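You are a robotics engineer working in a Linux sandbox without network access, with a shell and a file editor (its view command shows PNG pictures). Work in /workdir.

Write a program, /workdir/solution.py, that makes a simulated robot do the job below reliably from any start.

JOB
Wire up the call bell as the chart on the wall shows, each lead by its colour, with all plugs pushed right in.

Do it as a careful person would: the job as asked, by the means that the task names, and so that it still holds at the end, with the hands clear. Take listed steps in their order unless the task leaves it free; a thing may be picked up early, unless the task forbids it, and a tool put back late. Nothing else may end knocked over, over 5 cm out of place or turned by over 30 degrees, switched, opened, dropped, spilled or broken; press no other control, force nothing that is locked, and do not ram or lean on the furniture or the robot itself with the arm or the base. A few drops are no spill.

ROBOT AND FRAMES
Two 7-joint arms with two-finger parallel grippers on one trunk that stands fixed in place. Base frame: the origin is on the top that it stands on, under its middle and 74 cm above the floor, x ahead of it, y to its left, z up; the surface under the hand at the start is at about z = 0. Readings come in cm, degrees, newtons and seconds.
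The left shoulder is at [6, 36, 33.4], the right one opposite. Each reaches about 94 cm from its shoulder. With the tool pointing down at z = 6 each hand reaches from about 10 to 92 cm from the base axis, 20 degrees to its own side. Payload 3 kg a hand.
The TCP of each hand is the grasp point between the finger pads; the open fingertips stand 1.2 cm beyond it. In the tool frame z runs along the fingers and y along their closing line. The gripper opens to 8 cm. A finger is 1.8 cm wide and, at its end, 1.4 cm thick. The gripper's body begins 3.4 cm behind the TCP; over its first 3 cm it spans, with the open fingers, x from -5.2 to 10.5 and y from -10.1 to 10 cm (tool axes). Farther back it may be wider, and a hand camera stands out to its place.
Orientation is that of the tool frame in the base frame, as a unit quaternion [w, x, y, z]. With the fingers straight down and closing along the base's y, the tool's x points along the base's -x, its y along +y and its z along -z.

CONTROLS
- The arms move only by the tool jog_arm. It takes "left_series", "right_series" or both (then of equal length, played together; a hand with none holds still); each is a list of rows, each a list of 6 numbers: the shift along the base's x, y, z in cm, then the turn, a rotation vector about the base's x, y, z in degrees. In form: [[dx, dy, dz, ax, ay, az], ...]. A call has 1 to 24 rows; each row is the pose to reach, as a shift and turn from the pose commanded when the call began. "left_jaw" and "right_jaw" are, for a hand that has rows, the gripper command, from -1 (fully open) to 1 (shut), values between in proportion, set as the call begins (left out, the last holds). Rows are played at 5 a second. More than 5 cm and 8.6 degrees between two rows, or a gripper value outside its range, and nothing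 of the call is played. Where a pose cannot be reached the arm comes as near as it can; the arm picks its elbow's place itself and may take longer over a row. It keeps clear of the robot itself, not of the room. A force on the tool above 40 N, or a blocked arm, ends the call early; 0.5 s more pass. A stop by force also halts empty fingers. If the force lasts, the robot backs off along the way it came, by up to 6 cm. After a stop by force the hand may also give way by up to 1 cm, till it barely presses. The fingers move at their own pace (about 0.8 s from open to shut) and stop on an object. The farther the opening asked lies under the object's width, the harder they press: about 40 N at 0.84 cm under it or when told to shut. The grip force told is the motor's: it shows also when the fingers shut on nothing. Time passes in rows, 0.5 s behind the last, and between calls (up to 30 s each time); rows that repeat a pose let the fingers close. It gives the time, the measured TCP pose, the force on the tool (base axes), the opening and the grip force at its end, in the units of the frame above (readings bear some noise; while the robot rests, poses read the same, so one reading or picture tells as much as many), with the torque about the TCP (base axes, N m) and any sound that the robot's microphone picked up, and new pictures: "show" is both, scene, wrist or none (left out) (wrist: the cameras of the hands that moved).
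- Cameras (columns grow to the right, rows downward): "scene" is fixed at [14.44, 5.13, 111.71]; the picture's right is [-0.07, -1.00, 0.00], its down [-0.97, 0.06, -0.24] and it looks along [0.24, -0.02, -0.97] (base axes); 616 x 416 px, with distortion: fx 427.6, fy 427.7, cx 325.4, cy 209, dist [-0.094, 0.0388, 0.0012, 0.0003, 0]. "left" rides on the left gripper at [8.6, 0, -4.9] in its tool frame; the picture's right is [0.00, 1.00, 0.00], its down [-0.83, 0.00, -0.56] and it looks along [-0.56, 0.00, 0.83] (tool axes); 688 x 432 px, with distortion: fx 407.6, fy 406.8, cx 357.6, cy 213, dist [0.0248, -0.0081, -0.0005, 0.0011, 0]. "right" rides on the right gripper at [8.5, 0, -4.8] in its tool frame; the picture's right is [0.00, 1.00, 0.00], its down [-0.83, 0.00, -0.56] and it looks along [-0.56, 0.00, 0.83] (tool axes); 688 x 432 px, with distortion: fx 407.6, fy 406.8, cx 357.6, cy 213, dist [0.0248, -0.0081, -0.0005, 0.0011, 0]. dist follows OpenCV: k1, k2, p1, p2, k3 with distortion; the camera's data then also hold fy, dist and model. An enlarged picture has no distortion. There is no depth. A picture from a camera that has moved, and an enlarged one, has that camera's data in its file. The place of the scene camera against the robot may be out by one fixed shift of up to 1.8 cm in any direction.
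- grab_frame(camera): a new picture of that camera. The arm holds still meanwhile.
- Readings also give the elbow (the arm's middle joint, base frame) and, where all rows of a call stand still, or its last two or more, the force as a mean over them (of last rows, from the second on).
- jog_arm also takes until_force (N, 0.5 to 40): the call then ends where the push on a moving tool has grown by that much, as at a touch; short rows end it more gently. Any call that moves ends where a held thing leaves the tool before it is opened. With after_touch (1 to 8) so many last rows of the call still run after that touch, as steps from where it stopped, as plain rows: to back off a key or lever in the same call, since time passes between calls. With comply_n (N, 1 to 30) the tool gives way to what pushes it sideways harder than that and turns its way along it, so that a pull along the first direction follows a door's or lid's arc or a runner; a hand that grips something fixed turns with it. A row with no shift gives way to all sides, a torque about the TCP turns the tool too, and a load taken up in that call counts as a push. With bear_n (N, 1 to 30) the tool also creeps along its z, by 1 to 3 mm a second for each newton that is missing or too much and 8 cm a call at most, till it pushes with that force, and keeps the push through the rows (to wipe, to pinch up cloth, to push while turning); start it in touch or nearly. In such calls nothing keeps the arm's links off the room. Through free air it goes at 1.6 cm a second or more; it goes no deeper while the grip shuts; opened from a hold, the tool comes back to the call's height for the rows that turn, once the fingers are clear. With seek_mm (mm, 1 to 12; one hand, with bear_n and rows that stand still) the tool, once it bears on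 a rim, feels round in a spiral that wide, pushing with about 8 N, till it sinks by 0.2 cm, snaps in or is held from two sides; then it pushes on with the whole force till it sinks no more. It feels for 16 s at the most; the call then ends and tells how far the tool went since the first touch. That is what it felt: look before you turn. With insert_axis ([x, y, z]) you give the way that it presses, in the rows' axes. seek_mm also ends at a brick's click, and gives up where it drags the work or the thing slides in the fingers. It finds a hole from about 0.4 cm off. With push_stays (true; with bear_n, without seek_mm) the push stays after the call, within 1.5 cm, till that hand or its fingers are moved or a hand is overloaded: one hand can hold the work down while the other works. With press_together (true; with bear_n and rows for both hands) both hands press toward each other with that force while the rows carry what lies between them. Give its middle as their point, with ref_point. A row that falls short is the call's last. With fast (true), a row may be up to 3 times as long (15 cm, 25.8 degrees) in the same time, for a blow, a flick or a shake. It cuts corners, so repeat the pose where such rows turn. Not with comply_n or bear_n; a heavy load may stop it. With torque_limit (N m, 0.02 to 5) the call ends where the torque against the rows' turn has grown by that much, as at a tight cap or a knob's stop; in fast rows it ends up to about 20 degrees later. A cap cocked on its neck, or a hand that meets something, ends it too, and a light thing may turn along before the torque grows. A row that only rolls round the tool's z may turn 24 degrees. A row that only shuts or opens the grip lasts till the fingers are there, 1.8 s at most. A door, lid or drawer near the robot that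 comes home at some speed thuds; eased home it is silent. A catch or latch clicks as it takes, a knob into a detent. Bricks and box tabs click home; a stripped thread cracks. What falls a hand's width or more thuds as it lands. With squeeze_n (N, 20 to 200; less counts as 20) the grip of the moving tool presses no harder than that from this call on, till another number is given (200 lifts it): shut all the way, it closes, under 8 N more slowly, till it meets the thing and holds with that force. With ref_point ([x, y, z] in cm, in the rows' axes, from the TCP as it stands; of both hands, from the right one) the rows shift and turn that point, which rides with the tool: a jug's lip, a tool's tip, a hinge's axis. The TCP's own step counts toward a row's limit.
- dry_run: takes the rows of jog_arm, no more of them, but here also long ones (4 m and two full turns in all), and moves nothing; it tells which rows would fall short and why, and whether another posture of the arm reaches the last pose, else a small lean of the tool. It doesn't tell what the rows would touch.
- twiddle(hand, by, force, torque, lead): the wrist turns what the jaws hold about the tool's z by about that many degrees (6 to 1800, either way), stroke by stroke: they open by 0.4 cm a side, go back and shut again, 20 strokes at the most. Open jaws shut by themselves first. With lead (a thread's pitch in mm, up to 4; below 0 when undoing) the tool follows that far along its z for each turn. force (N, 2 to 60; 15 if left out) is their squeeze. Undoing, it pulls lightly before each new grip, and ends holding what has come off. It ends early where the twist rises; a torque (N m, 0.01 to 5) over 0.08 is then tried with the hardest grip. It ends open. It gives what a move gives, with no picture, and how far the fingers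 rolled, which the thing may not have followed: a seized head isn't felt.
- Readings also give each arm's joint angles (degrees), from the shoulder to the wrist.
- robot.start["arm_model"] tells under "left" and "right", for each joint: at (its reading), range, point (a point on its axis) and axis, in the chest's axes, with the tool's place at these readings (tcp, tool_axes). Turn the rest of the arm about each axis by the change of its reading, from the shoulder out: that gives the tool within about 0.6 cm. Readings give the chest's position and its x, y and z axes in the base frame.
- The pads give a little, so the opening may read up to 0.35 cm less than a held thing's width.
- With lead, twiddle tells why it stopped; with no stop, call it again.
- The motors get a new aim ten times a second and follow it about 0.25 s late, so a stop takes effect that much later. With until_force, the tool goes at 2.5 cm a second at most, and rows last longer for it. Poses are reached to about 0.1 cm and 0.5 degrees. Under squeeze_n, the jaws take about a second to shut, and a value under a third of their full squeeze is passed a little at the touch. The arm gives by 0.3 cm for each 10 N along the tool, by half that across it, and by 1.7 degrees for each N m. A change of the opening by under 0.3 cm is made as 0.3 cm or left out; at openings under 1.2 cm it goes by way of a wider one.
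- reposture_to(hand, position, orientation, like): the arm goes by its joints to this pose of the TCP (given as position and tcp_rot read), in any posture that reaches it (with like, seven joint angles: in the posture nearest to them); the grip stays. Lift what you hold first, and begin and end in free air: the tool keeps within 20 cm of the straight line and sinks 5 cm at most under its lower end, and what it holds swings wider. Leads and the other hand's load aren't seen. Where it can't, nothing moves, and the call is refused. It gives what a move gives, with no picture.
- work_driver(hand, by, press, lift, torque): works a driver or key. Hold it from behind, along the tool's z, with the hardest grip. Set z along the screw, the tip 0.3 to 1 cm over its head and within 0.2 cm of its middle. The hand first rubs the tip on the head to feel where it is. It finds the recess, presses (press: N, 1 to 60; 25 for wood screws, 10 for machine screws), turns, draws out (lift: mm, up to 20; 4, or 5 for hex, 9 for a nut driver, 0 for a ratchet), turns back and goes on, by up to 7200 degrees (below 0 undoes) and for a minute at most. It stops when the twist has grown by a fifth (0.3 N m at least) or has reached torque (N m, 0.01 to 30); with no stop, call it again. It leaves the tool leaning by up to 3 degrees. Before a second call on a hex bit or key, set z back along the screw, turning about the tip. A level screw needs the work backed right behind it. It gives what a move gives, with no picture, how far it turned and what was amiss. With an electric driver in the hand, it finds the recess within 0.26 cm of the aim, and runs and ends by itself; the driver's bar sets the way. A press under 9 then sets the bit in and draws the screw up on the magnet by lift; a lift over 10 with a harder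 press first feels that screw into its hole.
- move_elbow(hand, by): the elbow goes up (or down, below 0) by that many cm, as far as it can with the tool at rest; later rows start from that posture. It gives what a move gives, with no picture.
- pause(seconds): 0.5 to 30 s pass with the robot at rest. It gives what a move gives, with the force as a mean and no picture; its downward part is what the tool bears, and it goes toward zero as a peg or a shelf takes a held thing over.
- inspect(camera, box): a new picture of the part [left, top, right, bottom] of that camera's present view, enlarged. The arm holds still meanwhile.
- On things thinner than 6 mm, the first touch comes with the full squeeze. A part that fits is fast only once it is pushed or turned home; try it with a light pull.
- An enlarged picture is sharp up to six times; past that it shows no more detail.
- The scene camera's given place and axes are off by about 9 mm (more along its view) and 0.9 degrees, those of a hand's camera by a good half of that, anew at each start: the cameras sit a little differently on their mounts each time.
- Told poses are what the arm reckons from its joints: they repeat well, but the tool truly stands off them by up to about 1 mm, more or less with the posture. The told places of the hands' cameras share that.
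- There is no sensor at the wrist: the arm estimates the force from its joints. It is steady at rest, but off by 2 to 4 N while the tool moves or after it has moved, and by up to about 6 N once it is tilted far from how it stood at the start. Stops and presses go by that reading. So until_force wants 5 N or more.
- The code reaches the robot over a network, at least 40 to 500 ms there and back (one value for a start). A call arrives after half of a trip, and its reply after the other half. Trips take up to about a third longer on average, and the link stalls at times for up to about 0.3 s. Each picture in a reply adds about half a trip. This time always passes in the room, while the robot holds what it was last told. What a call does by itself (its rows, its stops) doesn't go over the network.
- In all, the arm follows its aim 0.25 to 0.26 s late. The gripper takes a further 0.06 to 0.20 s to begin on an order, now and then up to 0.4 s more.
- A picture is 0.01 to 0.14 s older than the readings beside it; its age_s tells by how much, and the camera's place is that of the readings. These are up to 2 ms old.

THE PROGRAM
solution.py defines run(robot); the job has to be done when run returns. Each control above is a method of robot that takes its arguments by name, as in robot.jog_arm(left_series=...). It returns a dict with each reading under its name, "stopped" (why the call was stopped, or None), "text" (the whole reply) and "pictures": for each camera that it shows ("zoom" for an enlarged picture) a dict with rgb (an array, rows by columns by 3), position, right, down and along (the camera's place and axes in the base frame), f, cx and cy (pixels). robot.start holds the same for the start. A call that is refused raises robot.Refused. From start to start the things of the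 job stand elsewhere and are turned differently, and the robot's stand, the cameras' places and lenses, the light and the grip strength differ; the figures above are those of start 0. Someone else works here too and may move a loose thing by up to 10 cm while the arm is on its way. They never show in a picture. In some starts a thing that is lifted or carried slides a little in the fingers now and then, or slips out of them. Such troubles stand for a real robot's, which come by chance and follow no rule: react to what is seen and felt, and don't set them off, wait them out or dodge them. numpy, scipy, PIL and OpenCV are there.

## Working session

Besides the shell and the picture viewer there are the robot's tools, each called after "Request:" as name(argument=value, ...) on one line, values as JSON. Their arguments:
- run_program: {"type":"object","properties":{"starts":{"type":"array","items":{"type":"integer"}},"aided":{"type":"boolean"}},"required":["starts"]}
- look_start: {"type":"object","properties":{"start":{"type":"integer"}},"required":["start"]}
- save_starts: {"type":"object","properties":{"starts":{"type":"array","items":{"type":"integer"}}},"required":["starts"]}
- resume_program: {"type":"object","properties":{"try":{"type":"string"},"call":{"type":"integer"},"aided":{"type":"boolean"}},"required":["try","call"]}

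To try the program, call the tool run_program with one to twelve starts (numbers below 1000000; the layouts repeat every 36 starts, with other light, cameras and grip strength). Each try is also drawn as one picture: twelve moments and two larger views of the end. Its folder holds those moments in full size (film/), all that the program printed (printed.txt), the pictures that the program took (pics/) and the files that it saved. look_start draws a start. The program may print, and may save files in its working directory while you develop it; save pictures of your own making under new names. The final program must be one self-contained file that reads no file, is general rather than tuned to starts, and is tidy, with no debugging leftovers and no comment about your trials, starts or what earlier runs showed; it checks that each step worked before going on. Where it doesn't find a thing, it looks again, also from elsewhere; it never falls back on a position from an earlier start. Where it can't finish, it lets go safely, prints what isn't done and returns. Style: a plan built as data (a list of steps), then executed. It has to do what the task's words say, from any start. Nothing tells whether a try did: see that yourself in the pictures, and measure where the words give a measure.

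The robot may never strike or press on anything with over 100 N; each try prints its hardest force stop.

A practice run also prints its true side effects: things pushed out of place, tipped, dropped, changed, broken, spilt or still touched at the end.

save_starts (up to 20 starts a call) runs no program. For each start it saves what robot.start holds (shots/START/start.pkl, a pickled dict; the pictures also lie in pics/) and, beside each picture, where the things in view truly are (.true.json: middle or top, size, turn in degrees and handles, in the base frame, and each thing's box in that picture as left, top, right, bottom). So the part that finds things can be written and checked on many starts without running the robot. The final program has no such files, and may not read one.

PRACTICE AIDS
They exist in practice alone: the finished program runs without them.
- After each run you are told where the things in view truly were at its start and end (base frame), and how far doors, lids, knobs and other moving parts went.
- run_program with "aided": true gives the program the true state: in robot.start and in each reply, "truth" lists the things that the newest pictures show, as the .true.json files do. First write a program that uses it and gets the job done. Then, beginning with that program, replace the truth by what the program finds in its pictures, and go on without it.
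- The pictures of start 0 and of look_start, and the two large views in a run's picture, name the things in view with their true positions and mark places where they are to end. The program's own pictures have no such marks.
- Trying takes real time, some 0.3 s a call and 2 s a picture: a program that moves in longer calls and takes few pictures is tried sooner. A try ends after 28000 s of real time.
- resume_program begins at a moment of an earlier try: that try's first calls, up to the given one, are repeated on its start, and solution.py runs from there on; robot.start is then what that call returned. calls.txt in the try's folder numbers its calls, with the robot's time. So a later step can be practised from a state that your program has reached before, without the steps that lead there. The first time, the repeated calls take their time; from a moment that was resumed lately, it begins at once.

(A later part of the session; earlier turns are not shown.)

```bash
cd /workdir && wc -l src/*.py dev/*.py && cat src/00_head.py src/10_geom.py src/20_arm.py src/30_view.py
```

```text
   37 src/00_head.py
   48 src/10_geom.py
  120 src/20_arm.py
   51 src/30_view.py
  192 src/40_hand.py
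   88 src/50_sockets.py
  176 src/60_plugs.py
  180 src/65_clutter.py
  320 src/70_skills.py
   43 dev/base.py
   22 dev/cam.py
   16 dev/e1.py
   15 dev/e2.py
   30 dev/e3.py
   20 dev/e4.py
   62 dev/e5.py
   90 dev/e6.py
   19 dev/e7.py
   24 dev/e8.py
   21 dev/kin.py
   41 dev/rec.py
 1615 total
from collections import Counter, namedtuple
from itertools import combinations, permutations, product

import cv2
import numpy as np
from scipy.ndimage import map_coordinates
from scipy.optimize import least_squares
from scipy.spatial.transform import Rotation

UP = np.array([0.0, 0.0, 1.0])
CAMERA_PLACE = np.array([8.6, 0.0, -4.9])
CAMERA_AXIS = np.array([-0.5616, 0.0, 0.8274])
ELBOW_UP = np.array([0.0, -10.0, 0.0, 140.0, 0.0, 50.0, 0.0])
HAND_BALLS = np.array([[0, y, -6.8, 3.4] for y in (-7.5, -2.5, 2.5, 7.5)]
                      + [[9.2, 0, -6.0, 1.8], [-4.0, 0, -6.2, 2.5], [0, 4.5, -0.5, 1.7], [0, -4.5, -0.5, 1.7]])
WALL_BEHIND, WALL_LEFT, WALL_RIGHT, BOXES_TOP = 8.5, 52.0, -59.5, 14.6
MAST = np.array([[1, 0, 6, 8], [-2, 0, 20, 5], [-5, 0, 32, 5], [-8, 0, 44, 5], [-11, 0, 56, 5], [-14, 0, 68, 6], [-15, 0, 85, 13]])
LINK_BALLS = 10
ELBOW_INWARD = 88.0
HAND_BOXES = np.array([[[-2.2, -10.2, -10.0], [2.2, 10.2, -3.4]], [[-5.2, -1.8, -8.0], [0.0, 1.8, -4.5]],
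                       [[0.0, -2.3, -9.0], [9.6, 2.3, -4.7]]])
SURVEY_VIEWS = [(14, 34, 0, 0), (16, 28, 35, 10), (8, 28, -30, 10), (2, 21, 0, 25), (20, 21, 0, 25)]
SCAN_VIEWS = [(15, 34, 0, 0), (-15, 34, 0, 0), (0, 44, 0, -16), (28, 36, 25, -8), (-28, 36, -25, -8), (10, 28, -30, 0),
              (-10, 28, 30, 0)]
GUARD = 8.0
PLUG_OPENING, CABLE_OPENING = 2.3, 1.5
PUSH_TILT, PUSH_GRIP = 24.0, np.array([-2.7, 0.0, 0.87])
RING_RADIUS, SOCKET_HEIGHT = 0.92, 5.1
BOARD_TOP, WOOD = 0.6, np.array([145.0, 100.0, 60.0])
BODY_LENGTH, BODY_RADIUS = 3.0, 0.7
FINGER_ROW = 0.88
PIN_LENGTH = {"black": 1.0, "red": 3.0, "green": 3.0, "blue": 3.0, "yellow": 3.0}
COLOURS = list(PIN_LENGTH)
CABLE_LENGTH = 38.0
FREE, TIGHT = 3.0, 8.0
CLEAR_HEIGHT = 21.0
SHAKES = [(2.4, 0), (8.0, 0), (4.0, 35), (4.0, -35), (2.4, 70), (2.4, -70)]


# ---------------------------------------------------------------- geometry

def turn(axis, degrees):
    return Rotation.from_euler(axis, degrees, degrees=True).as_matrix()


def unit(v):
    v = np.asarray(v, float)
    return v / np.linalg.norm(v, axis=-1, keepdims=True)


def rotvec(matrix):
    return Rotation.from_matrix(matrix).as_rotvec(degrees=True)


def rotmat(vector):
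    return Rotation.from_rotvec(vector, degrees=True).as_matrix()


def heading(direction):
    return np.degrees(np.arctan2(direction[1], direction[0]))


def attitude(yaw=0.0, tilt=0.0):
    """Tool axes with the fingers down, leaning forward by tilt, then turned by yaw."""
    return turn("z", yaw) @ turn("y", -tilt) @ np.diag([-1.0, 1.0, -1.0])


class Pose:
    def __init__(self, p, R):
        self.p, self.R = np.array(p, float), np.array(R, float)

    def shifted(self, by):
        return Pose(self.p + by, self.R)

    def towards(self, other, share):
        return Pose(self.p + (other.p - self.p) * share, rotmat(rotvec(other.R @ self.R.T) * share) @ self.R)

    def gap(self, other):
        return np.linalg.norm(other.p - self.p), np.linalg.norm(rotvec(other.R @ self.R.T))


def camera_pose(target, distance, yaw, tilt):
    """Tool pose that aims the hand's camera at target."""
    R = attitude(yaw, tilt)
    return Pose(np.asarray(target, float) - R @ (distance * CAMERA_AXIS + CAMERA_PLACE), R)


# ---------------------------------------------------------------- arm model

class Linkage:
    """Kinematics of one arm, and a cover of balls for clearance checks."""

    def __init__(self, start, side):
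        model = start["arm_model"][side]
        chest, frame = np.array(start["chest position"]), np.array(start["chest axes"]).T
        self.at, self.range = np.array(model["at"], float), np.array(model["range"], float)
        self.points = np.array(model["point"]) @ frame.T + chest
        self.axes = unit(np.array(model["axis"]) @ frame.T)
        self.tcp = frame @ model["tcp"] + chest
        self.tool = Rotation.from_matrix(frame @ np.array(model["tool_axes"]).T).as_matrix()

    def chain(self, q):
        turns = rotmat(self.axes * (q - self.at)[:, None])
        R, t, points, axes = np.eye(3), np.zeros(3), np.zeros((7, 3)), np.zeros((7, 3))
        for i in range(7):
            points[i], axes[i] = R @ self.points[i] + t, R @ self.axes[i]
            R = R @ turns[i]
            t = points[i] - R @ self.points[i]
        return Pose(R @ self.tcp + t, R @ self.tool), points, axes

    def jacobian(self, q):
        pose, points, axes = self.chain(q)
        return pose, np.vstack([np.cross(axes, pose.p - points).T / 100, axes.T])

    def converge(self, q, goal, rounds=3):
        """Least joint motion to a near pose, as the arm's own controller moves. None if it is out of reach."""
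        for _ in range(rounds + 1):
            pose, J = self.jacobian(q)
            error = np.r_[(goal.p - pose.p) / 100, np.radians(rotvec(goal.R @ pose.R.T))]
            if np.abs(error).max() < 4e-4:
                return q
            step = np.degrees(J.T @ np.linalg.solve(J @ J.T + 1e-5 * np.eye(6), error))
            q = q + step * min(1.0, 20 / np.abs(step).max())
        return None

    def follow(self, q, poses):
        """Postures that jogging straight through poses passes. None if it leaves the reach."""
        track, here = [q], self.chain(q)[0]
        for goal in poses:
            shift, angle = here.gap(goal)
            count = int(max(shift / 2.5, angle / 6)) + 1
            for i in range(1, count + 1):
                q = self.converge(q, here.towards(goal, i / count))
                if q is None:
                    return None
                track.append(q)
            here = goal
        return track

    def postures(self, goal):
        """Postures that reach goal, from a sweep of the elbow to either side."""
        q = ELBOW_UP.copy()
        side = np.sign(self.points[0, 1])
        q[0] = -side * heading(goal.p - self.points[0])
        here = self.chain(q)[0]
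        q[6] += side * (heading(goal.R[:, 0]) - heading(here.R[:, 0]))
        q[6] = (q[6] - self.range[6].mean() + 180) % 360 + self.range[6].mean() - 180
        track = self.follow(q, [goal])
        if track is None:
            return []
        found = [track[-1]]
        for sign in (1, -1):
            q, way = track[-1], sign * np.array([1.0, 0, -1, 0, 0, 0, 0])
            for _ in range(22):
                null = np.linalg.svd(self.jacobian(q)[1])[2][-1]
                way = null * np.sign(null @ way)
                q = self.converge(q + 12 * way, goal)
                if q is None:
                    break
                found.append(q)
        return [q for q in found if self.slack(q) > 0]

    def slack(self, q):
        return min((q - self.range[:, 0]).min(), (self.range[:, 1] - q).min())

    def balls(self, q):
        """Rows of x, y, z, radius: the links first, the hand last."""
        pose, points, axes = self.chain(q)
        shoulder, upper, elbow, wrist, flange = points[[1, 2, 3, 4, 6]]
        lower = wrist - axes[4] * ((wrist - elbow) @ axes[4])
        links = [(shoulder, 9), (0.5 * (shoulder + upper), 7.5), (upper, 7), (elbow + 6 * axes[3], 7),
                 (elbow - 6 * axes[3], 7), (lower, 7), (0.7 * lower + 0.3 * wrist, 7.5),
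                 (0.35 * lower + 0.65 * wrist, 10), (wrist + 6 * axes[5], 7), (wrist - 6 * axes[5], 7),
                 (pose.p - 24 * pose.R[:, 2], 5.5), (pose.p - 15 * pose.R[:, 2], 7)]
        hand = np.c_[HAND_BALLS[:, :3] @ pose.R.T + pose.p, HAND_BALLS[:, 3]]
        return np.vstack([[np.r_[centre, radius] for centre, radius in links], hand])


class Room:
    """The booth, placed by its sockets: origin under the middle of their row, x into the wall.

    Until it is measured it is taken to stand square before the robot, with its side walls nearer by doubt.
    """

    def __init__(self, origin=(50.0, 4.0, 0.0), yaw=0.0, doubt=4.0):
        self.origin, self.yaw, self.R, self.doubt = np.array(origin, float), yaw, turn("z", yaw), doubt
        self.inward, self.left = self.R[:, 0], self.R[:, 1]

    def local(self, points):
        return (np.asarray(points, float) - self.origin) @ self.R

    def world(self, points):
        return np.asarray(points, float) @ self.R.T + self.origin

    def clearances(self, balls):
        """Least distances of the balls from each wall, the bench, the row of boxes and the robot's mast."""
        x, y, z = self.local(balls[:, :3]).T
        boxes = np.hypot(np.maximum(-x, 0), np.maximum(z - BOXES_TOP, 0))
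        mast = np.linalg.norm(balls[:, None, :3] - MAST[:, :3], axis=2) - MAST[:, 3]
        gaps = [WALL_BEHIND - x, WALL_LEFT - self.doubt - y, y - WALL_RIGHT - self.doubt, z, boxes, mast.min(1)]
        return (np.array(gaps) - balls[:, 3]).min(1)


def separation(a, b):
    return (np.linalg.norm(a[:, None, :3] - b[None, :, :3], axis=2) - a[:, None, 3] - b[None, :, 3]).min()


# ---------------------------------------------------------------- pictures

class View:
    """A picture with its camera. mount corrects the camera's told place: shift (cm), then turn (degrees)."""

    def __init__(self, picture, mount=np.zeros(6)):
        self.picture = picture
        self.rgb = picture["rgb"].astype(np.float32)
        u, _, v = np.linalg.svd(np.array([picture["right"], picture["down"], picture["along"]], float))
        self.told = np.array(picture["position"], float), u @ v
        self.focal = np.array([picture["f"], picture.get("fy", picture["f"])], float)
        self.centre = np.array([picture["cx"], picture["cy"]], float)
        self.dist = np.array(picture.get("dist", np.zeros(5)), float)
        self.remount(mount)

    def remount(self, mount):
        place, axes = self.told
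        self.eye, self.axes = place + mount[:3] @ axes, rotmat(mount[3:]) @ axes
        return self

    def project(self, points):
        local = (np.asarray(points, float) - self.eye) @ self.axes.T
        depth = np.maximum(local[..., 2], 1e-3)
        x, y = np.clip(local[..., 0] / depth, -1.6, 1.6), np.clip(local[..., 1] / depth, -1.6, 1.6)
        k1, k2, p1, p2, k3 = self.dist
        r2 = x * x + y * y
        radial = 1 + r2 * (k1 + r2 * (k2 + r2 * k3))
        bent = np.stack([x * radial + 2 * p1 * x * y + p2 * (r2 + 2 * x * x),
                         y * radial + p1 * (r2 + 2 * y * y) + 2 * p2 * x * y], -1)
        return bent * self.focal + self.centre

    def rays(self, pixels):
        flat = (np.asarray(pixels, float).reshape(-1, 1, 2) - self.centre) / self.focal
        flat = cv2.undistortPoints(flat, np.eye(3), self.dist).reshape(-1, 2)
        return unit(np.c_[flat, np.ones(len(flat))] @ self.axes)

    def shows(self, points, margin=4):
        pixels = self.project(points)
        return ((pixels > margin) & (pixels < np.array(self.rgb.shape[1::-1]) - 1 - margin)).all(-1)

    def colours(self, pixels):
        pixels = np.asarray(pixels, np.float32)
        return cv2.remap(self.rgb, pixels[..., 0], pixels[..., 1], cv2.INTER_LINEAR, borderMode=cv2.BORDER_REPLICATE)

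    def flatten(self, corner, across, down, size, scale):
        """The picture laid on a plane at scale pixels a cm, each pixel's place, and where the camera sees it."""
        u, v = np.meshgrid(np.arange(int(size[0] * scale)) / scale, np.arange(int(size[1] * scale)) / scale)
        points = np.asarray(corner, float) + u[..., None] * across + v[..., None] * down
        return self.colours(self.project(points)), points, self.shows(points, 1)
```

```bash
cd /workdir && cat src/40_hand.py src/50_sockets.py
```

```text
# ---------------------------------------------------------------- hands

class Setback(Exception):
    """A step did not work; it may work when tried afresh."""


class Hand:
    def __init__(self, rig, side):
        self.rig, self.side, self.sign = rig, side, 1 if side == "left" else -1
        self.arm = Linkage(rig.robot.start, side)
        self.mount = np.zeros(6)
        self.rest = min(self.arm.postures(Pose([28, 35 * self.sign, 60], attitude())), key=lambda q: abs(q[0]) + abs(q[2]))
        self.ready = Pose([34, 0, 32], attitude())
        self.aim = self.pose

    @property
    def other(self):
        return self.rig.hands["right" if self.side == "left" else "left"]

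    def reading(self, name):
        return np.array(self.rig.state[f"{self.side}_{name}"], float)

    @property
    def pose(self):
        return Pose(self.reading("position"), Rotation.from_quat(np.roll(self.reading("tcp_rot"), -1)).as_matrix())

    @property
    def joints(self):
        return self.reading("joint angles")

    def look(self, around=None, width=None):
        """A new picture; enlarged so that it spans width cm about the point around, if that is given."""
        if around is None:
            reply = self.rig.call("grab_frame", camera=self.side)
        else:
            view = self.expected_view()
            size = np.array(view.rgb.shape[1::-1], float)
            half = size / 2 * np.clip(width * view.focal[0] / np.linalg.norm(around - view.eye) / size[0], 1 / 6, 1)
            middle = np.clip(view.project(around), half, size - half)
            box = [int(round(v)) for v in np.r_[middle - half, middle + half]]
            reply = self.rig.call("inspect", camera=self.side, box=box)
        return View(next(iter(reply["pictures"].values())), self.mount)

    def expected_view(self):
        """The camera as it stands now, without taking a picture."""
        start = self.rig.robot.start
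        then = Pose(start[f"{self.side}_position"],
                    Rotation.from_quat(np.roll(start[f"{self.side}_tcp_rot"], -1)).as_matrix())
        picture, now = dict(start["pictures"][self.side]), self.pose
        moved = now.R @ then.R.T
        picture["position"] = now.p + moved @ (picture["position"] - then.p)
        for name in ("right", "down", "along"):
            picture[name] = moved @ picture[name]
        return View(picture, self.mount)

    def can_jog(self, *poses):
        """Whether the arm keeps off its limits, the other arm and the room on a straight way through poses."""
        track, beside = self.arm.follow(self.joints, poses), self.other.joints
        least = np.minimum(0.0, self.margins([self.joints], beside, low=True)) - 3
        return track is not None and (self.margins(track, beside, low=True) > least).all()

    def jog(self, *poses, step=3.0, opening=None, settle=2, **options):
        """Straight moves through poses. Returns the reply of the last call."""
        if poses and not self.can_jog(*poses):
            raise Setback(f"the {self.side} arm has no room for its next move")
        rows, here = [], self.aim
        for goal in poses:
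            shift, angle = here.gap(goal)
            count = int(max(shift / step, angle / 6)) + 1
            rows += [here.towards(goal, i / count) for i in range(1, count + 1)]
            here = goal
        rows += [here] * settle
        if opening is not None:
            options[f"{self.side}_jaw"] = float(np.clip(1 - opening / 4, -1, 1))
        for first in range(0, len(rows), 24):
            part = rows[first:first + 24]
            series = [[*map(float, row.p - self.aim.p), *map(float, rotvec(row.R @ self.aim.R.T))] for row in part]
            reply = self.rig.call("jog_arm", **{f"{self.side}_series": series}, **options)
            self.aim = self.pose if reply["stopped"] or "bear_n" in options else part[-1]
            if reply["stopped"]:
                break
        return reply

    def move(self, *poses, **options):
        """A jog that has to arrive."""
        for _ in range(2):
            reply = self.jog(*poses, **options)
            shift, angle = self.pose.gap(poses[-1])
            if reply["stopped"] or shift > 2.5 or angle > 6 or np.linalg.norm(self.reading("force")) > 12:
                break
            if shift < 0.3 and angle < 1.5:
                return
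            self.aim, poses = self.pose, poses[-1:]
        raise Setback(f"the {self.side} hand did not get to its place ({reply['stopped'] or 'out of reach'})")

    def set_jaws(self, opening):
        return self.jog(opening=opening, settle=3)

    def holds(self, least):
        """Whether the fingers are shut on something at least that thick, and no thicker than a plug."""
        return least < self.reading("opening") < 2 * BODY_RADIUS + 0.25

    def margins(self, track, beside, low=False):
        """How far a run of postures keeps off the joint limits, the other arm in posture beside, and the room."""
        others, margins = self.other.arm.balls(beside), []
        for q in track:
            balls = self.arm.balls(q)
            gaps = np.r_[separation(balls, others) - 2, self.rig.room.clearances(balls[:LINK_BALLS] if low else balls)]
            margins.append(np.r_[self.arm.slack(q) - 3, 6 * gaps])
        return np.min(margins, axis=0)

    def room_for(self, track, low=False):
        """How comfortable a run of postures is while the other arm rests: above 0 it is safe."""
        return self.margins(track, self.other.rest, low).min()

    def best_posture(self, first, then=(), low=False):
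        """A comfortable posture at first, for jogging on through then: its comfort and itself, or None."""
        def merit(comfort, q):
            return min(comfort, 20) - 0.03 * np.abs(q - self.joints).max() - 0.05 * abs(q[0] - ELBOW_INWARD)

        best = (-np.inf, -np.inf, None)
        starts = [(self.room_for([q], low), q) for q in self.arm.postures(first)]
        for comfort, q in sorted(starts, key=lambda start: -merit(*start)):
            if comfort > 0 and merit(comfort, q) > best[0]:
                track = self.arm.follow(q, then)
                comfort = self.room_for(track, low) if track else -np.inf
                if comfort > 0 and merit(comfort, q) > best[0]:
                    best = (merit(comfort, q), comfort, q)
        return best[1:]

    def route(self, q):
        """The shortest safe run of postures that ends at q, or None."""
        now, beside = self.joints, self.other.joints
        least = np.minimum(0.0, self.margins([now], beside) - 1)

        def safe(route):
            legs = [np.linspace(a, b, int(np.abs(b - a).max() / 4) + 2)[1:] for a, b in zip([now] + route, route)]
            return (self.margins(np.vstack(legs), beside) > least).all()

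        if safe([q]):
            return [q]
        vias = self.arm.postures(self.pose)[::2] + self.arm.postures(self.ready)[::2]
        routes = [[via, q] for via in vias if (self.margins([via], beside) > least).all()]
        routes.sort(key=lambda route: np.linalg.norm(np.diff([now] + route, axis=0), axis=1).sum())
        return next((route for route in routes if safe(route)), None)

    def travel(self, q):
        """Through free air to the posture q, by the joints."""
        route = self.route(q)
        if route is None:
            raise Setback(f"the {self.side} arm has no free way")
        for posture in route:
            pose = self.arm.chain(posture)[0]
            quat = np.roll(Rotation.from_matrix(pose.R).as_quat(), 1)
            reply = self.rig.call("reposture_to", hand=self.side, position=pose.p.tolist(),
                                  orientation=quat.tolist(), like=posture.tolist())
            self.aim = self.pose if reply["stopped"] else pose
            if reply["stopped"]:
                raise Setback(f"the {self.side} arm was stopped ({reply['stopped']})")

    def swing(self, goal, q=None, opening=8.0):
        """Through free air to goal, with the other arm out of the way."""
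        if q is None:
            q = self.best_posture(goal)[1]
        if q is None:
            raise Setback(f"the {self.side} arm has no posture for {np.round(goal.p)}")
        self.other.park()
        self.travel(q)
        self.move(goal, opening=opening)

    def park(self):
        if np.abs(self.joints - self.rest).max() > 10:
            self.travel(self.rest)


class Rig:
    """The robot with its latest readings."""

    def __init__(self, robot):
        self.robot, self.state, self.room = robot, robot.start, Room()
        self.hands = {side: Hand(self, side) for side in ("left", "right")}

    def call(self, name, **arguments):
        try:
            reply = getattr(self.robot, name)(**arguments)
        except self.robot.Refused as why:
            raise Setback(f"{name} was refused: {why}")
        if "left_position" in reply:
            self.state = reply
        return reply


# ---------------------------------------------------------------- sockets

def ring_pattern(radius, face):
    """Grey values of a socket seen from the front, radius pixels wide, on a face of that brightness."""
    span = np.arange(-round(1.3 * radius), round(1.3 * radius) + 1)
    r = np.hypot(*np.meshgrid(span, span)) / radius
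    return cv2.GaussianBlur(np.where(r < 0.38, 0.12, np.where(r < 1, 0.7, face)).astype(np.float32), (0, 0), 0.07 * radius)


def ring_middle(view, room, guess, radius=RING_RADIUS):
    """The exact middle of the ring near guess, on the upright plane through guess. None if it is not round."""
    angles = np.linspace(0, 2 * np.pi, 48, endpoint=False)
    spokes = np.outer(np.cos(angles), room.left) + np.outer(np.sin(angles), UP)
    steps = np.arange(0.66, 1.3, 0.02) * radius
    terms = np.c_[np.ones(48), np.cos(angles), np.sin(angles), np.cos(2 * angles), np.sin(2 * angles)]
    for _ in range(3):
        points = guess + spokes[:, None] * steps[:, None]
        if not view.shows(points, 1).all():
            return None
        slope = np.diff(view.colours(view.project(points)).mean(2), axis=1)
        slope *= np.sign(slope.sum())
        weight = np.clip(slope - 0.3 * slope.max(1, keepdims=True), 0, None) + 1e-9
        edge = weight @ (steps[1:] + steps[:-1]) / 2 / weight.sum(1)
        fit = least_squares(lambda k: terms @ k - edge, [radius, 0, 0, 0, 0], loss="cauchy", f_scale=0.02)
        guess = guess + fit.x[1] * room.left + fit.x[2] * UP
    return guess if np.percentile(np.abs(fit.fun), 70) < 0.04 else None


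def find_rings(view, room):
    """Pixels of all socket rings in a picture."""
    grey, points, seen = view.flatten(room.world([0, 50, 14]), -room.left, -UP, (100, 18), 10)
    grey, peaks = grey.mean(2), []
    for radius in RING_RADIUS * np.array([0.75, 0.87, 1.0, 1.15, 1.32]):
        for face in (1.0, 0.2):
            pattern = ring_pattern(10 * radius, face)
            edge = len(pattern) // 2
            score = np.pad(cv2.matchTemplate(grey, pattern, cv2.TM_CCOEFF_NORMED), edge) * seen
            tops = (score > 0.72) & (score == cv2.dilate(score, np.ones((9, 9))))
            peaks += [(score[i, j], radius, points[i, j]) for i, j in zip(*np.nonzero(tops))]
    taken, pixels = [], []
    for _, radius, point in sorted(peaks, key=lambda peak: -peak[0]):
        if all(np.linalg.norm(point - other) > 1.5 for other in taken):
            taken.append(point)
            middle = ring_middle(view, room, point, radius)
            if middle is not None:
                pixels.append(view.project(middle))
    return np.reshape(pixels, (-1, 2))


def socket_row(sightings):
    """Groups ring sightings (hand, view, pixel) that lie on one level line; the groups run from left to right."""
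    rays = np.array([view.rays(pixel)[0] for _, view, pixel in sightings])
    eyes = np.array([view.eye for _, view, _ in sightings])
    points = (eyes + rays * ((SOCKET_HEIGHT - eyes[:, 2]) / rays[:, 2])[:, None])[:, :2]
    lines = [(a, unit(b - a)) for a in points for b in points if b[1] - a[1] > 10]
    if not lines:
        return []
    start, way = max(lines, key=lambda line: np.exp(-((points - line[0]) @ [line[1][1], -line[1][0]]) ** 2).sum())
    near = np.flatnonzero(np.abs((points - start) @ [way[1], -way[0]]) < 1.0)
    near = near[np.argsort(-points[near] @ way)]
    groups = np.split(near, np.flatnonzero(-np.diff(points[near] @ way) > 1.4) + 1)
    return [([sightings[i] for i in group], np.r_[points[group].mean(0), SOCKET_HEIGHT])
            for group in groups if len(group) > 1]


def adjust(groups, hands):
    """Fits the sockets' places and the mounts of both hand cameras to all sightings. Returns places and misses."""
    hands = list(hands)
    by_view = {}
    for number, (sightings, _) in enumerate(groups):
        for hand, view, pixel in sightings:
            by_view.setdefault((hands.index(hand), view), []).append((number, *pixel))
    by_view = {key: np.array(rows) for key, rows in by_view.items()}

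    def misses(x):
        mounts, places = x[:12].reshape(2, 6), x[12:].reshape(-1, 3)
        return np.concatenate([(view.remount(mounts[i]).project(places[rows[:, 0].astype(int)]) - rows[:, 1:]).ravel()
                               for (i, view), rows in by_view.items()] + [0.4 * x[:12]])

    x = np.concatenate([hand.mount for hand in hands] + [place for _, place in groups])
    for scale in (3.0, 0.5):
        x = least_squares(misses, x, loss="soft_l1", f_scale=scale).x
    left = misses(x)[:-12]
    for hand, mount in zip(hands, x[:12].reshape(2, 6)):
        hand.mount = mount
    return x[12:].reshape(-1, 3), left
```

```bash
cd /workdir && cat src/60_plugs.py src/65_clutter.py
```

```text
# ---------------------------------------------------------------- plugs

def ramp(value, zero, one):
    return np.clip((value - zero) / (one - zero), 0, 1)


def colour_shares(rgb, wood):
    """For each lead colour, how much each pixel is of it (0 to 1). wood is how the board looks in that light."""
    balanced = rgb * (WOOD / wood) + 1.0
    r, g, b = np.moveaxis(balanced / balanced.sum(-1, keepdims=True), -1, 0)
    shares = {"red": ramp(r - g, 0.24, 0.44),
              "green": ramp(g - np.maximum(r, b), -0.04, 0.18),
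              "blue": ramp(b - np.maximum(r, g), -0.06, 0.14),
              "yellow": ramp(g - b, 0.18, 0.29) * ramp(r - g, -0.02, 0.04)}
    light = balanced[..., 0] / WOOD[0]
    dark = np.maximum(ramp(light, 0.58, 0.36), ramp(light, 0.8, 0.5) * ramp(r - b, 0.24, 0.14))
    shares["black"] = dark * ramp(np.max(list(shares.values()), axis=0), 0.5, 0.1)
    return shares


class Plug:
    """A plug by its shoulder (where the pin leaves the body) and the way its pin points."""

    def __init__(self, colour, shoulder, axis):
        self.colour, self.shoulder, self.axis = colour, np.array(shoulder, float), unit(axis)
        self.side = unit(np.cross(UP, self.axis))
        self.top = np.cross(self.axis, self.side)
        self.frame = np.array([self.axis, self.side, self.top]).T
        self.middle = self.at(-BODY_LENGTH / 2)
        self.pin = PIN_LENGTH[colour]

    def at(self, along):
        return self.shoulder + np.multiply.outer(along, self.axis)

    def local(self, points):
        return (points - self.shoulder) @ self.frame

    def varied(self, change):
        """Shifted along, across and up (cm), then swung sideways and upward (degrees) about its middle."""
        axis = unit(self.frame @ np.r_[1.0, np.tan(np.radians(change[3:]))])
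        return Plug(self.colour, self.middle + self.frame @ change[:3] + axis * BODY_LENGTH / 2, axis)

    def headed(self, yaw, shift=0.0):
        """Lying level with that heading, its middle shifted."""
        axis = turn("z", yaw)[:, 0]
        return Plug(self.colour, self.middle + shift + axis * BODY_LENGTH / 2, axis)

    def carries(self, pose, to):
        """Where a pose that rides with this plug is when the plug lies like the plug to."""
        turned = to.frame @ self.frame.T
        return Pose(to.shoulder + turned @ (pose.p - self.shoulder), turned @ pose.R)

    def hoop(self, along, radius):
        angles = np.linspace(0, 2 * np.pi, 20, endpoint=False)
        return self.at(along) + radius * (np.outer(np.cos(angles), self.side) + np.outer(np.sin(angles), self.top))


def outside(points, corners):
    """How far each of points lies outside the convex outline of corners, in the plane."""
    rim = corners[cv2.convexHull(corners.astype(np.float32), returnPoints=False)[:, 0]]
    normals = unit((np.roll(rim, -1, 0) - rim)[:, ::-1] * [1, -1])
    return (points @ normals.T - (rim * normals).sum(1)).max(1)


class BoardMap:
    """A picture laid flat on a level plane before the boxes: where each colour is seen."""

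    SCALE = 10

    def __init__(self, view, room, height=BOARD_TOP + BODY_RADIUS):
        self.view, self.room, self.corner = view, room, room.world([0, 48, height])
        rgb, self.points, self.seen = view.flatten(self.corner, -room.left, -room.inward, (96, 46), self.SCALE)
        self.seen &= view.project(self.points)[..., 1] < FINGER_ROW * view.rgb.shape[0]
        self.seen &= room.local(self.drop(self.points, room.origin[2] + BOARD_TOP))[..., 0] < -0.3
        warm = rgb[self.seen & (rgb[..., 0] > 1.9 * rgb[..., 2])]
        wood = np.median(warm, axis=0) if len(warm) > 500 else WOOD
        light = cv2.medianBlur(np.where(self.seen, rgb[..., 0], wood[0]).astype(np.uint8), 5 * self.SCALE + 1) / wood[0]
        shares = colour_shares(rgb, wood * np.clip(light, 0.5, 1.3)[..., None])
        self.shares = {colour: (share * self.seen).astype(np.float32) for colour, share in shares.items()}

    def drop(self, points, level=None):
        """Where the camera sees points on the plane, or on another level."""
        eye, level = self.view.eye, self.corner[2] if level is None else level
        return eye + (points - eye) * ((level - eye[2]) / (points[..., 2:] - eye[2]))

    def sample(self, layer, points, order=1):
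        offset = (self.corner - self.drop(points)) * self.SCALE
        return map_coordinates(layer, [offset @ self.room.inward, offset @ self.room.left], order=order)

    def labels(self):
        """0 where nothing is seen, 1 for bare ground, and from 2 on the colours in their order."""
        grown = [cv2.dilate(self.shares[colour], np.ones((3, 3))) for colour in COLOURS]
        return (np.argmax([np.full(self.seen.shape, 0.5)] + grown, axis=0) + 1) * self.seen

    def beyond(self, spots, plug, start, end, radius):
        """How far spots on the plane lie outside the outline of the plug's round part from start to end."""
        return outside(spots, self.drop(np.vstack([plug.hoop(start, radius), plug.hoop(end, radius)]))[:, :2])

    def plugs(self, colour):
        """The loose plugs of a colour that the picture shows."""
        bodies = (cv2.GaussianBlur(self.shares[colour], (0, 0), 0.45 * self.SCALE) > 0.55).astype(np.uint8)
        _, _, stats, middles = cv2.connectedComponentsWithStats(bodies)
        found = []
        for area, (column, row) in zip(stats[1:, cv2.CC_STAT_AREA] / self.SCALE ** 2, middles[1:].astype(int)):
            if 0.25 < area < 16:
                plug, fit = fit_plug(self.guess(colour, self.points[row, column]), [self])
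                if fit > 0.6 and all(np.linalg.norm(plug.middle - other.middle) > 1 for other in found):
                    found.append(self.pointed(plug))
        return found

    def guess(self, colour, middle):
        """The best of all headings for a body near middle."""
        along, across = np.meshgrid(np.linspace(-1.4, 1.4, 8), [-1.2, -0.45, 0, 0.45, 1.2])
        weights = np.where(np.abs(across) < 1, 1.0, -1.0)
        axes = np.array([turn("z", yaw)[:, 0] for yaw in range(0, 180, 6)])
        points = middle + along[..., None, None] * axes + across[..., None, None] * np.cross(UP, axes)
        axis = axes[np.argmax((self.sample(self.shares[colour], points) * weights[..., None]).sum((0, 1)))]
        return self.pointed(Plug(colour, middle + axis * BODY_LENGTH / 2, axis))

    def pointed(self, plug):
        """The plug, turned end for end if its cable is found at the wrong end."""
        def cable(axis):
            ways = np.array([turn("z", bend) @ axis for bend in range(-30, 31, 5)])
            points = plug.middle - 2.0 * axis - np.linspace(1.0, 2.4, 8)[:, None, None] * ways
            return self.sample(self.shares[plug.colour], points).mean(0).max()

        if cable(plug.axis) + 0.15 * plug.axis @ self.room.inward >= cable(-plug.axis):
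            return plug
        return Plug(plug.colour, plug.at(-BODY_LENGTH), -plug.axis)


class Outline:
    """The spots around a plug's body in one map, to hold a guess of its pose against."""

    def __init__(self, board, plug):
        self.board = board
        near = board.seen & (np.abs(board.points[..., :2] - plug.middle[:2]).max(-1) < 5)
        spots, shares = board.points[near][:, :2], {colour: share[near] for colour, share in board.shares.items()}
        foreign = np.max([share for colour, share in shares.items() if colour not in (plug.colour, "black")], axis=0)
        body = board.beyond(spots, plug, 0, -BODY_LENGTH, BODY_RADIUS)
        use = (body < 0.6) & (foreign < 0.3) & (board.beyond(spots, plug, -BODY_LENGTH, -BODY_LENGTH - 2.5, 0.45) > 0)
        if plug.colour == "black":
            use &= (board.beyond(spots, plug, 0, plug.pin + 0.3, 0.45) > 0) | (body < -0.3)
        self.spots, self.share = spots[use], shares[plug.colour][use]
        self.shown = (body[use] < 0).sum() > 1.5 * board.SCALE ** 2

    def cover(self, plug, swell=0.0):
        return 0.5 - 0.5 * np.tanh((self.board.beyond(self.spots, plug, 0, -BODY_LENGTH, BODY_RADIUS) - swell) / 0.08)

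    def overlap(self, plug):
        cover = self.cover(plug)
        return np.minimum(cover, self.share).sum() / (np.maximum(cover, self.share).sum() + 1e-6)


def fit_plug(plug, boards):
    """The pose of a lying plug that fits its outline in the maps best, and how well it fits (0 to 1)."""
    level = boards[0].corner[2]
    for _ in range(2):
        outlines = [outline for outline in (Outline(board, plug) for board in boards) if outline.shown]
        if not outlines:
            return plug, 0.0

        def misses(change):
            guess = plug.varied(change[:5])
            lying = np.array([guess.middle[2] - level, 4 * guess.axis[2]])
            return np.concatenate([outline.cover(guess, swell) - outline.share for outline, swell in zip(outlines, change[5:])]
                                  + [lying * (30 if len(outlines) == 1 else 6), 7 * change[5:]])

        scales = [1, 1, 1, 30, 30] + [1] * len(outlines)
        plug = plug.varied(least_squares(misses, np.zeros(len(scales)), x_scale=scales, ftol=1e-3, max_nfev=20).x[:5])
    fit = np.mean([outline.overlap(plug) for outline in outlines])
    if -0.35 < plug.middle[2] - level < 0.2 and abs(plug.axis[2]) < 0.03:
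        plug = Plug(plug.colour, np.r_[plug.shoulder[:2], level], plug.axis * [1, 1, 0])
    return plug, fit


# ---------------------------------------------------------------- where to take hold

Grip = namedtuple("Grip", "pose opening crowding awkward lever", defaults=(0.0, 0.0, 0.0))


def push_pose(plug, roll=0.0):
    """How the hand holds a plug to push it home: leaning back, so that it stays clear of the boxes."""
    frame = plug.frame @ turn("x", roll)
    return Pose(plug.shoulder + frame @ PUSH_GRIP, frame @ attitude(0, PUSH_TILT))


def pinch_pose(point, yaw, tilt, lowest):
    """The fingertips around point, their lowest edge at the height lowest."""
    R = attitude(yaw, tilt)
    return Pose(np.r_[point[:2] - 0.8 * R[:2, 2], lowest + 0.9 * abs(R[2, 0]) + 1.2 * abs(R[2, 2])], R)


def backed(pose):
    """The hand drawn back along its fingers till they are clear of what they held."""
    return pose.shifted(-4.5 * pose.R[:, 2])


def raised(pose, height):
    return pose.shifted((height - pose.p[2]) * UP)


def hand_is_clear(pose, room, solid):
    """Whether the gripper's body keeps off the boxes, the board and the points solid."""
    corners = np.array([corner for low, high in HAND_BOXES for corner in product(*zip(low, high))])
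    x, _, z = room.local(corners @ pose.R.T + pose.p).T
    local = (solid - pose.p) @ pose.R
    inside = ((local[:, None] > HAND_BOXES[:, 0] - [0.3, 0.3, 9]) & (local[:, None] < HAND_BOXES[:, 1] + 0.3)).all(-1)
    return not inside.any() and (z > BOARD_TOP + 0.7).all() and ((x < -0.3) | (z > BOXES_TOP + 0.3)).all()


def crowding(points, pose, opening=PLUG_OPENING, margin=0.1):
    """How much of points lies where the open fingers pass, or between them, as they come down to pose."""
    x, y, z = ((points - pose.p) @ pose.R).T
    reach = opening / 2 + 1.4 + 0.25 * np.minimum(1.2 - z, 4.6)
    depth = np.min([0.9 - np.abs(x), reach - np.abs(y), 1.2 - z], axis=0) + margin
    return np.clip(depth, 0, 0.5).sum()


def natural_heading(plug, anchor):
    """About how the stiff cable turns a loose plug while the lead's other end is in the socket at anchor."""
    back, aside = anchor[0] - plug.middle[0], plug.middle[1] - anchor[1]
    return np.sign(aside) * np.clip(2 * abs(aside) + 3.6 * back - 40, -20, 70)


def arch(first, second, room):
    """About where the cable hangs between two sockets."""
    share = np.linspace(0, 1, 160)[:, None]
    depth = 0.41 * np.sqrt(max(CABLE_LENGTH ** 2 - np.sum((second - first) ** 2), 0))
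    return first + share * (second - first) - (4 + 4 * depth * share * (1 - share)) * room.inward - 2.5 * UP


class Scene:
    """The points of all that lies and hangs around middle, with their colours, carved out of several maps."""

    def __init__(self, boards, plugs, middle):
        self.boards, self.plugs, self.room = boards, plugs, boards[0].room
        self.floor = min(self.room.origin[2] + BOARD_TOP, middle[2] - BODY_RADIUS)
        span = np.arange(-15, 15, 0.25)
        points = np.stack(np.meshgrid(span, span, np.arange(0.2, 6, 0.25)), -1).reshape(-1, 3) + np.r_[middle[:2], self.floor]
        labels = np.array([board.sample(board.labels(), points, order=0) for board in boards])
        filled = (labels != 1).all(0)
        votes = np.array([(labels[:, filled] == number + 2).sum(0) for number in range(len(COLOURS))])
        sure = votes.max(0) >= 2
        self.points, self.colours = points[filled][sure], np.array(COLOURS)[votes.argmax(0)[sure]]


class Spot:
    """A loose plug that is to go into socket: its cable, the clutter around it, and how it can be held and moved.

    anchor is the socket that the lead's other end is in, or goes into first; None if this end goes first.
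    """

    def __init__(self, scene, plug, socket, anchor):
        self.scene, self.room, self.plug, self.socket, self.anchor = scene, scene.room, plug, socket, anchor
        self.tied = anchor is not None and anchor.filled
        points, mine = scene.points, scene.colours == plug.colour
        self.cable = self.trace(points[mine])
        along, across, up = plug.local(points).T
        own = (mine | (scene.colours == "black")) & (np.abs(across) < 1.25) & (up < 1.8)
        own &= (along > -BODY_LENGTH - 2) & (along < plug.pin + 0.6)
        for link in self.cable:
            own |= mine & (np.linalg.norm((points - link) * [1, 1, 0.55], axis=1) < 0.9)
        pins = [other.hoop(along, 0.35) for other in scene.plugs for along in np.arange(0, other.pin, 0.3)
                if np.linalg.norm(other.middle - plug.middle) > 1]
        self.clutter = np.vstack([points[~own]] + pins)
        self.foreign = np.vstack([points[~own & ~mine]] + pins)

    def trace(self, points):
        """The first stretch of the plug's cable, a point for each cm."""
        links, way, gaps = [self.plug.at(-BODY_LENGTH - 1)], -self.plug.axis, 0
        while len(links) < 13 and gaps < 3:
            ahead = links[-1] + way
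            near = points[np.linalg.norm((points - ahead) * [1, 1, 0.6], axis=1) < 0.65]
            gaps = 0 if len(near) > 4 else gaps + 1
            way = unit(0.25 * way + unit(near.mean(0) - links[-1])) if gaps == 0 else way
            links.append(links[-1] + way)
        return np.array(links[:len(links) - gaps])

    def when_taken(self, plug):
        """How the plug, lying like that now, will lie when its turn comes."""
        return plug if self.anchor is None or self.tied else plug.headed(natural_heading(plug, self.anchor.place))

    def trouble(self, plug, margin):
        """How crowded the plug, lying like that now, will be when its turn comes."""
        later = self.when_taken(plug)
        if later is plug:
            return crowding(self.clutter, push_pose(plug), margin=margin)
        return max(crowding(self.foreign, push_pose(lying), margin=margin + 0.3) for lying in (plug, later))

    def push_grip(self):
        poses = [push_pose(self.plug).shifted(aside * self.plug.side) for aside in (0, -0.2, 0.2)]
        grips = [Grip(pose, PLUG_OPENING, crowding(self.clutter, pose), 0.2 * (i > 0)) for i, pose in enumerate(poses)]
        return min(grips, key=lambda grip: grip.crowding + grip.awkward)

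    def moving_grips(self):
        """Grips on the body and on the cable; lever is how far from the plug they hold."""
        for along, tilt, flip, lowest in product((-1.5, -0.8, -2.2), (0, 12, 24, -12), (0, 180), (0.15, 0.42)):
            yaw = heading(self.plug.axis) + flip
            pose = pinch_pose(self.plug.at(along), yaw, tilt, self.plug.at(along)[2] - BODY_RADIUS + lowest)
            awkward = abs(along + 1.5) + abs(tilt) / 20 + lowest + 1 - np.cos(np.radians(yaw))
            yield Grip(pose, PLUG_OPENING, crowding(self.clutter, pose), awkward)
        for i, tilt, flip in product(range(1, len(self.cable) - 1), (0, 15, -15), (0, 180)):
            if self.cable[i, 2] < self.scene.floor + 1.3:
                yaw = heading(self.cable[i - 1] - self.cable[i + 1]) + flip
                pose = pinch_pose(self.cable[i], yaw, tilt, self.scene.floor + 0.05)
                awkward = 2 + 0.3 * abs(i - 2) + abs(tilt) / 20 + 1 - np.cos(np.radians(yaw))
                yield Grip(pose, CABLE_OPENING, crowding(self.clutter, pose, CABLE_OPENING, 0.2), awkward, i)

    def way_out(self):
        """The shift that draws the pin from under whatever lies across it."""
        along, across, up = self.plug.local(self.clutter).T
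        over = along[(np.abs(across) < 0.5) & (up > 0.3) & (along > -1.5) & (along < self.plug.pin + 0.3)]
        back = self.plug.pin + 1.0 - np.percentile(over, 10) if len(over) > 5 else 0.0
        return -back * unit(self.plug.axis * [1, 1, 0])

    def open_places(self):
        """Other places for the plug, each with a cost, the best first."""
        places, now = [], heading(self.plug.axis)
        drop = self.room.origin[2] + BOARD_TOP + BODY_RADIUS - self.plug.middle[2]
        for ahead, aside in product(np.arange(-13.5, 19, 1.5), np.arange(-10.5, 11, 1.5)):
            place = self.plug.headed(0.4 * now + 2 * aside, self.room.R @ [ahead, aside, drop])
            cost = 0.4 * np.hypot(ahead, aside)
            if self.anchor is not None:
                offset = place.middle - self.anchor.place
                cost += 0.5 * max(0.0, 7 - offset[1] * np.sign(self.socket.place[1] - self.anchor.place[1]))
                cost += 2 * max(0.0, np.linalg.norm(offset) - CABLE_LENGTH)
            if self.tied:
                bent = now - natural_heading(self.plug, self.anchor.place)
                place = place.headed(natural_heading(place, self.anchor.place) + 0.5 * bent)
            x, y, _ = self.room.local(place.middle)
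            if -23 < x < -6.5 and abs(y) < 31 and np.hypot(ahead, aside) > 2.5:
                along, across, _ = place.local(self.clutter).T
                under = ((np.abs(across) < 1.2) & (along > -5) & (along < place.pin + 0.5)).sum()
                cost += self.trouble(place, 0.4) + 0.05 * self.trouble(place, 1.3) + 0.02 * under + 0.3 * max(0.0, -16 - x)
                places.append((cost, place))
        return sorted(places, key=lambda entry: entry[0])

    def moves(self, tolerance):
        """Ways to move the plug, as a grip and a place, the best first."""
        grips = [grip for grip in self.moving_grips() if grip.crowding < tolerance]
        moves = []
        for cost, place in self.open_places()[:150]:
            ahead, aside, _ = self.plug.local(place.middle) - self.plug.local(self.plug.middle)
            limp = 0.1 * abs(aside) + 0.4 * max(0.0, ahead)
            moves += [(cost + 2 * grip.crowding + grip.awkward + grip.lever * limp, grip, place) for grip in grips]
        return [move[1:] for move in sorted(moves, key=lambda move: move[0])]

    def move_route(self, grip, place):
        """The poses that take the plug to place: in a hop, or along the board if it is held by its cable."""
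        end, low = self.plug.carries(grip.pose, place), grip.pose.shifted(0.4 * UP)
        if grip.lever or self.way_out().any():
            return [low, end.shifted(0.4 * UP), end.shifted(0.1 * UP)]
        return [low.shifted(1.6 * UP), end.shifted(2.0 * UP), end.shifted(0.1 * UP)]
```

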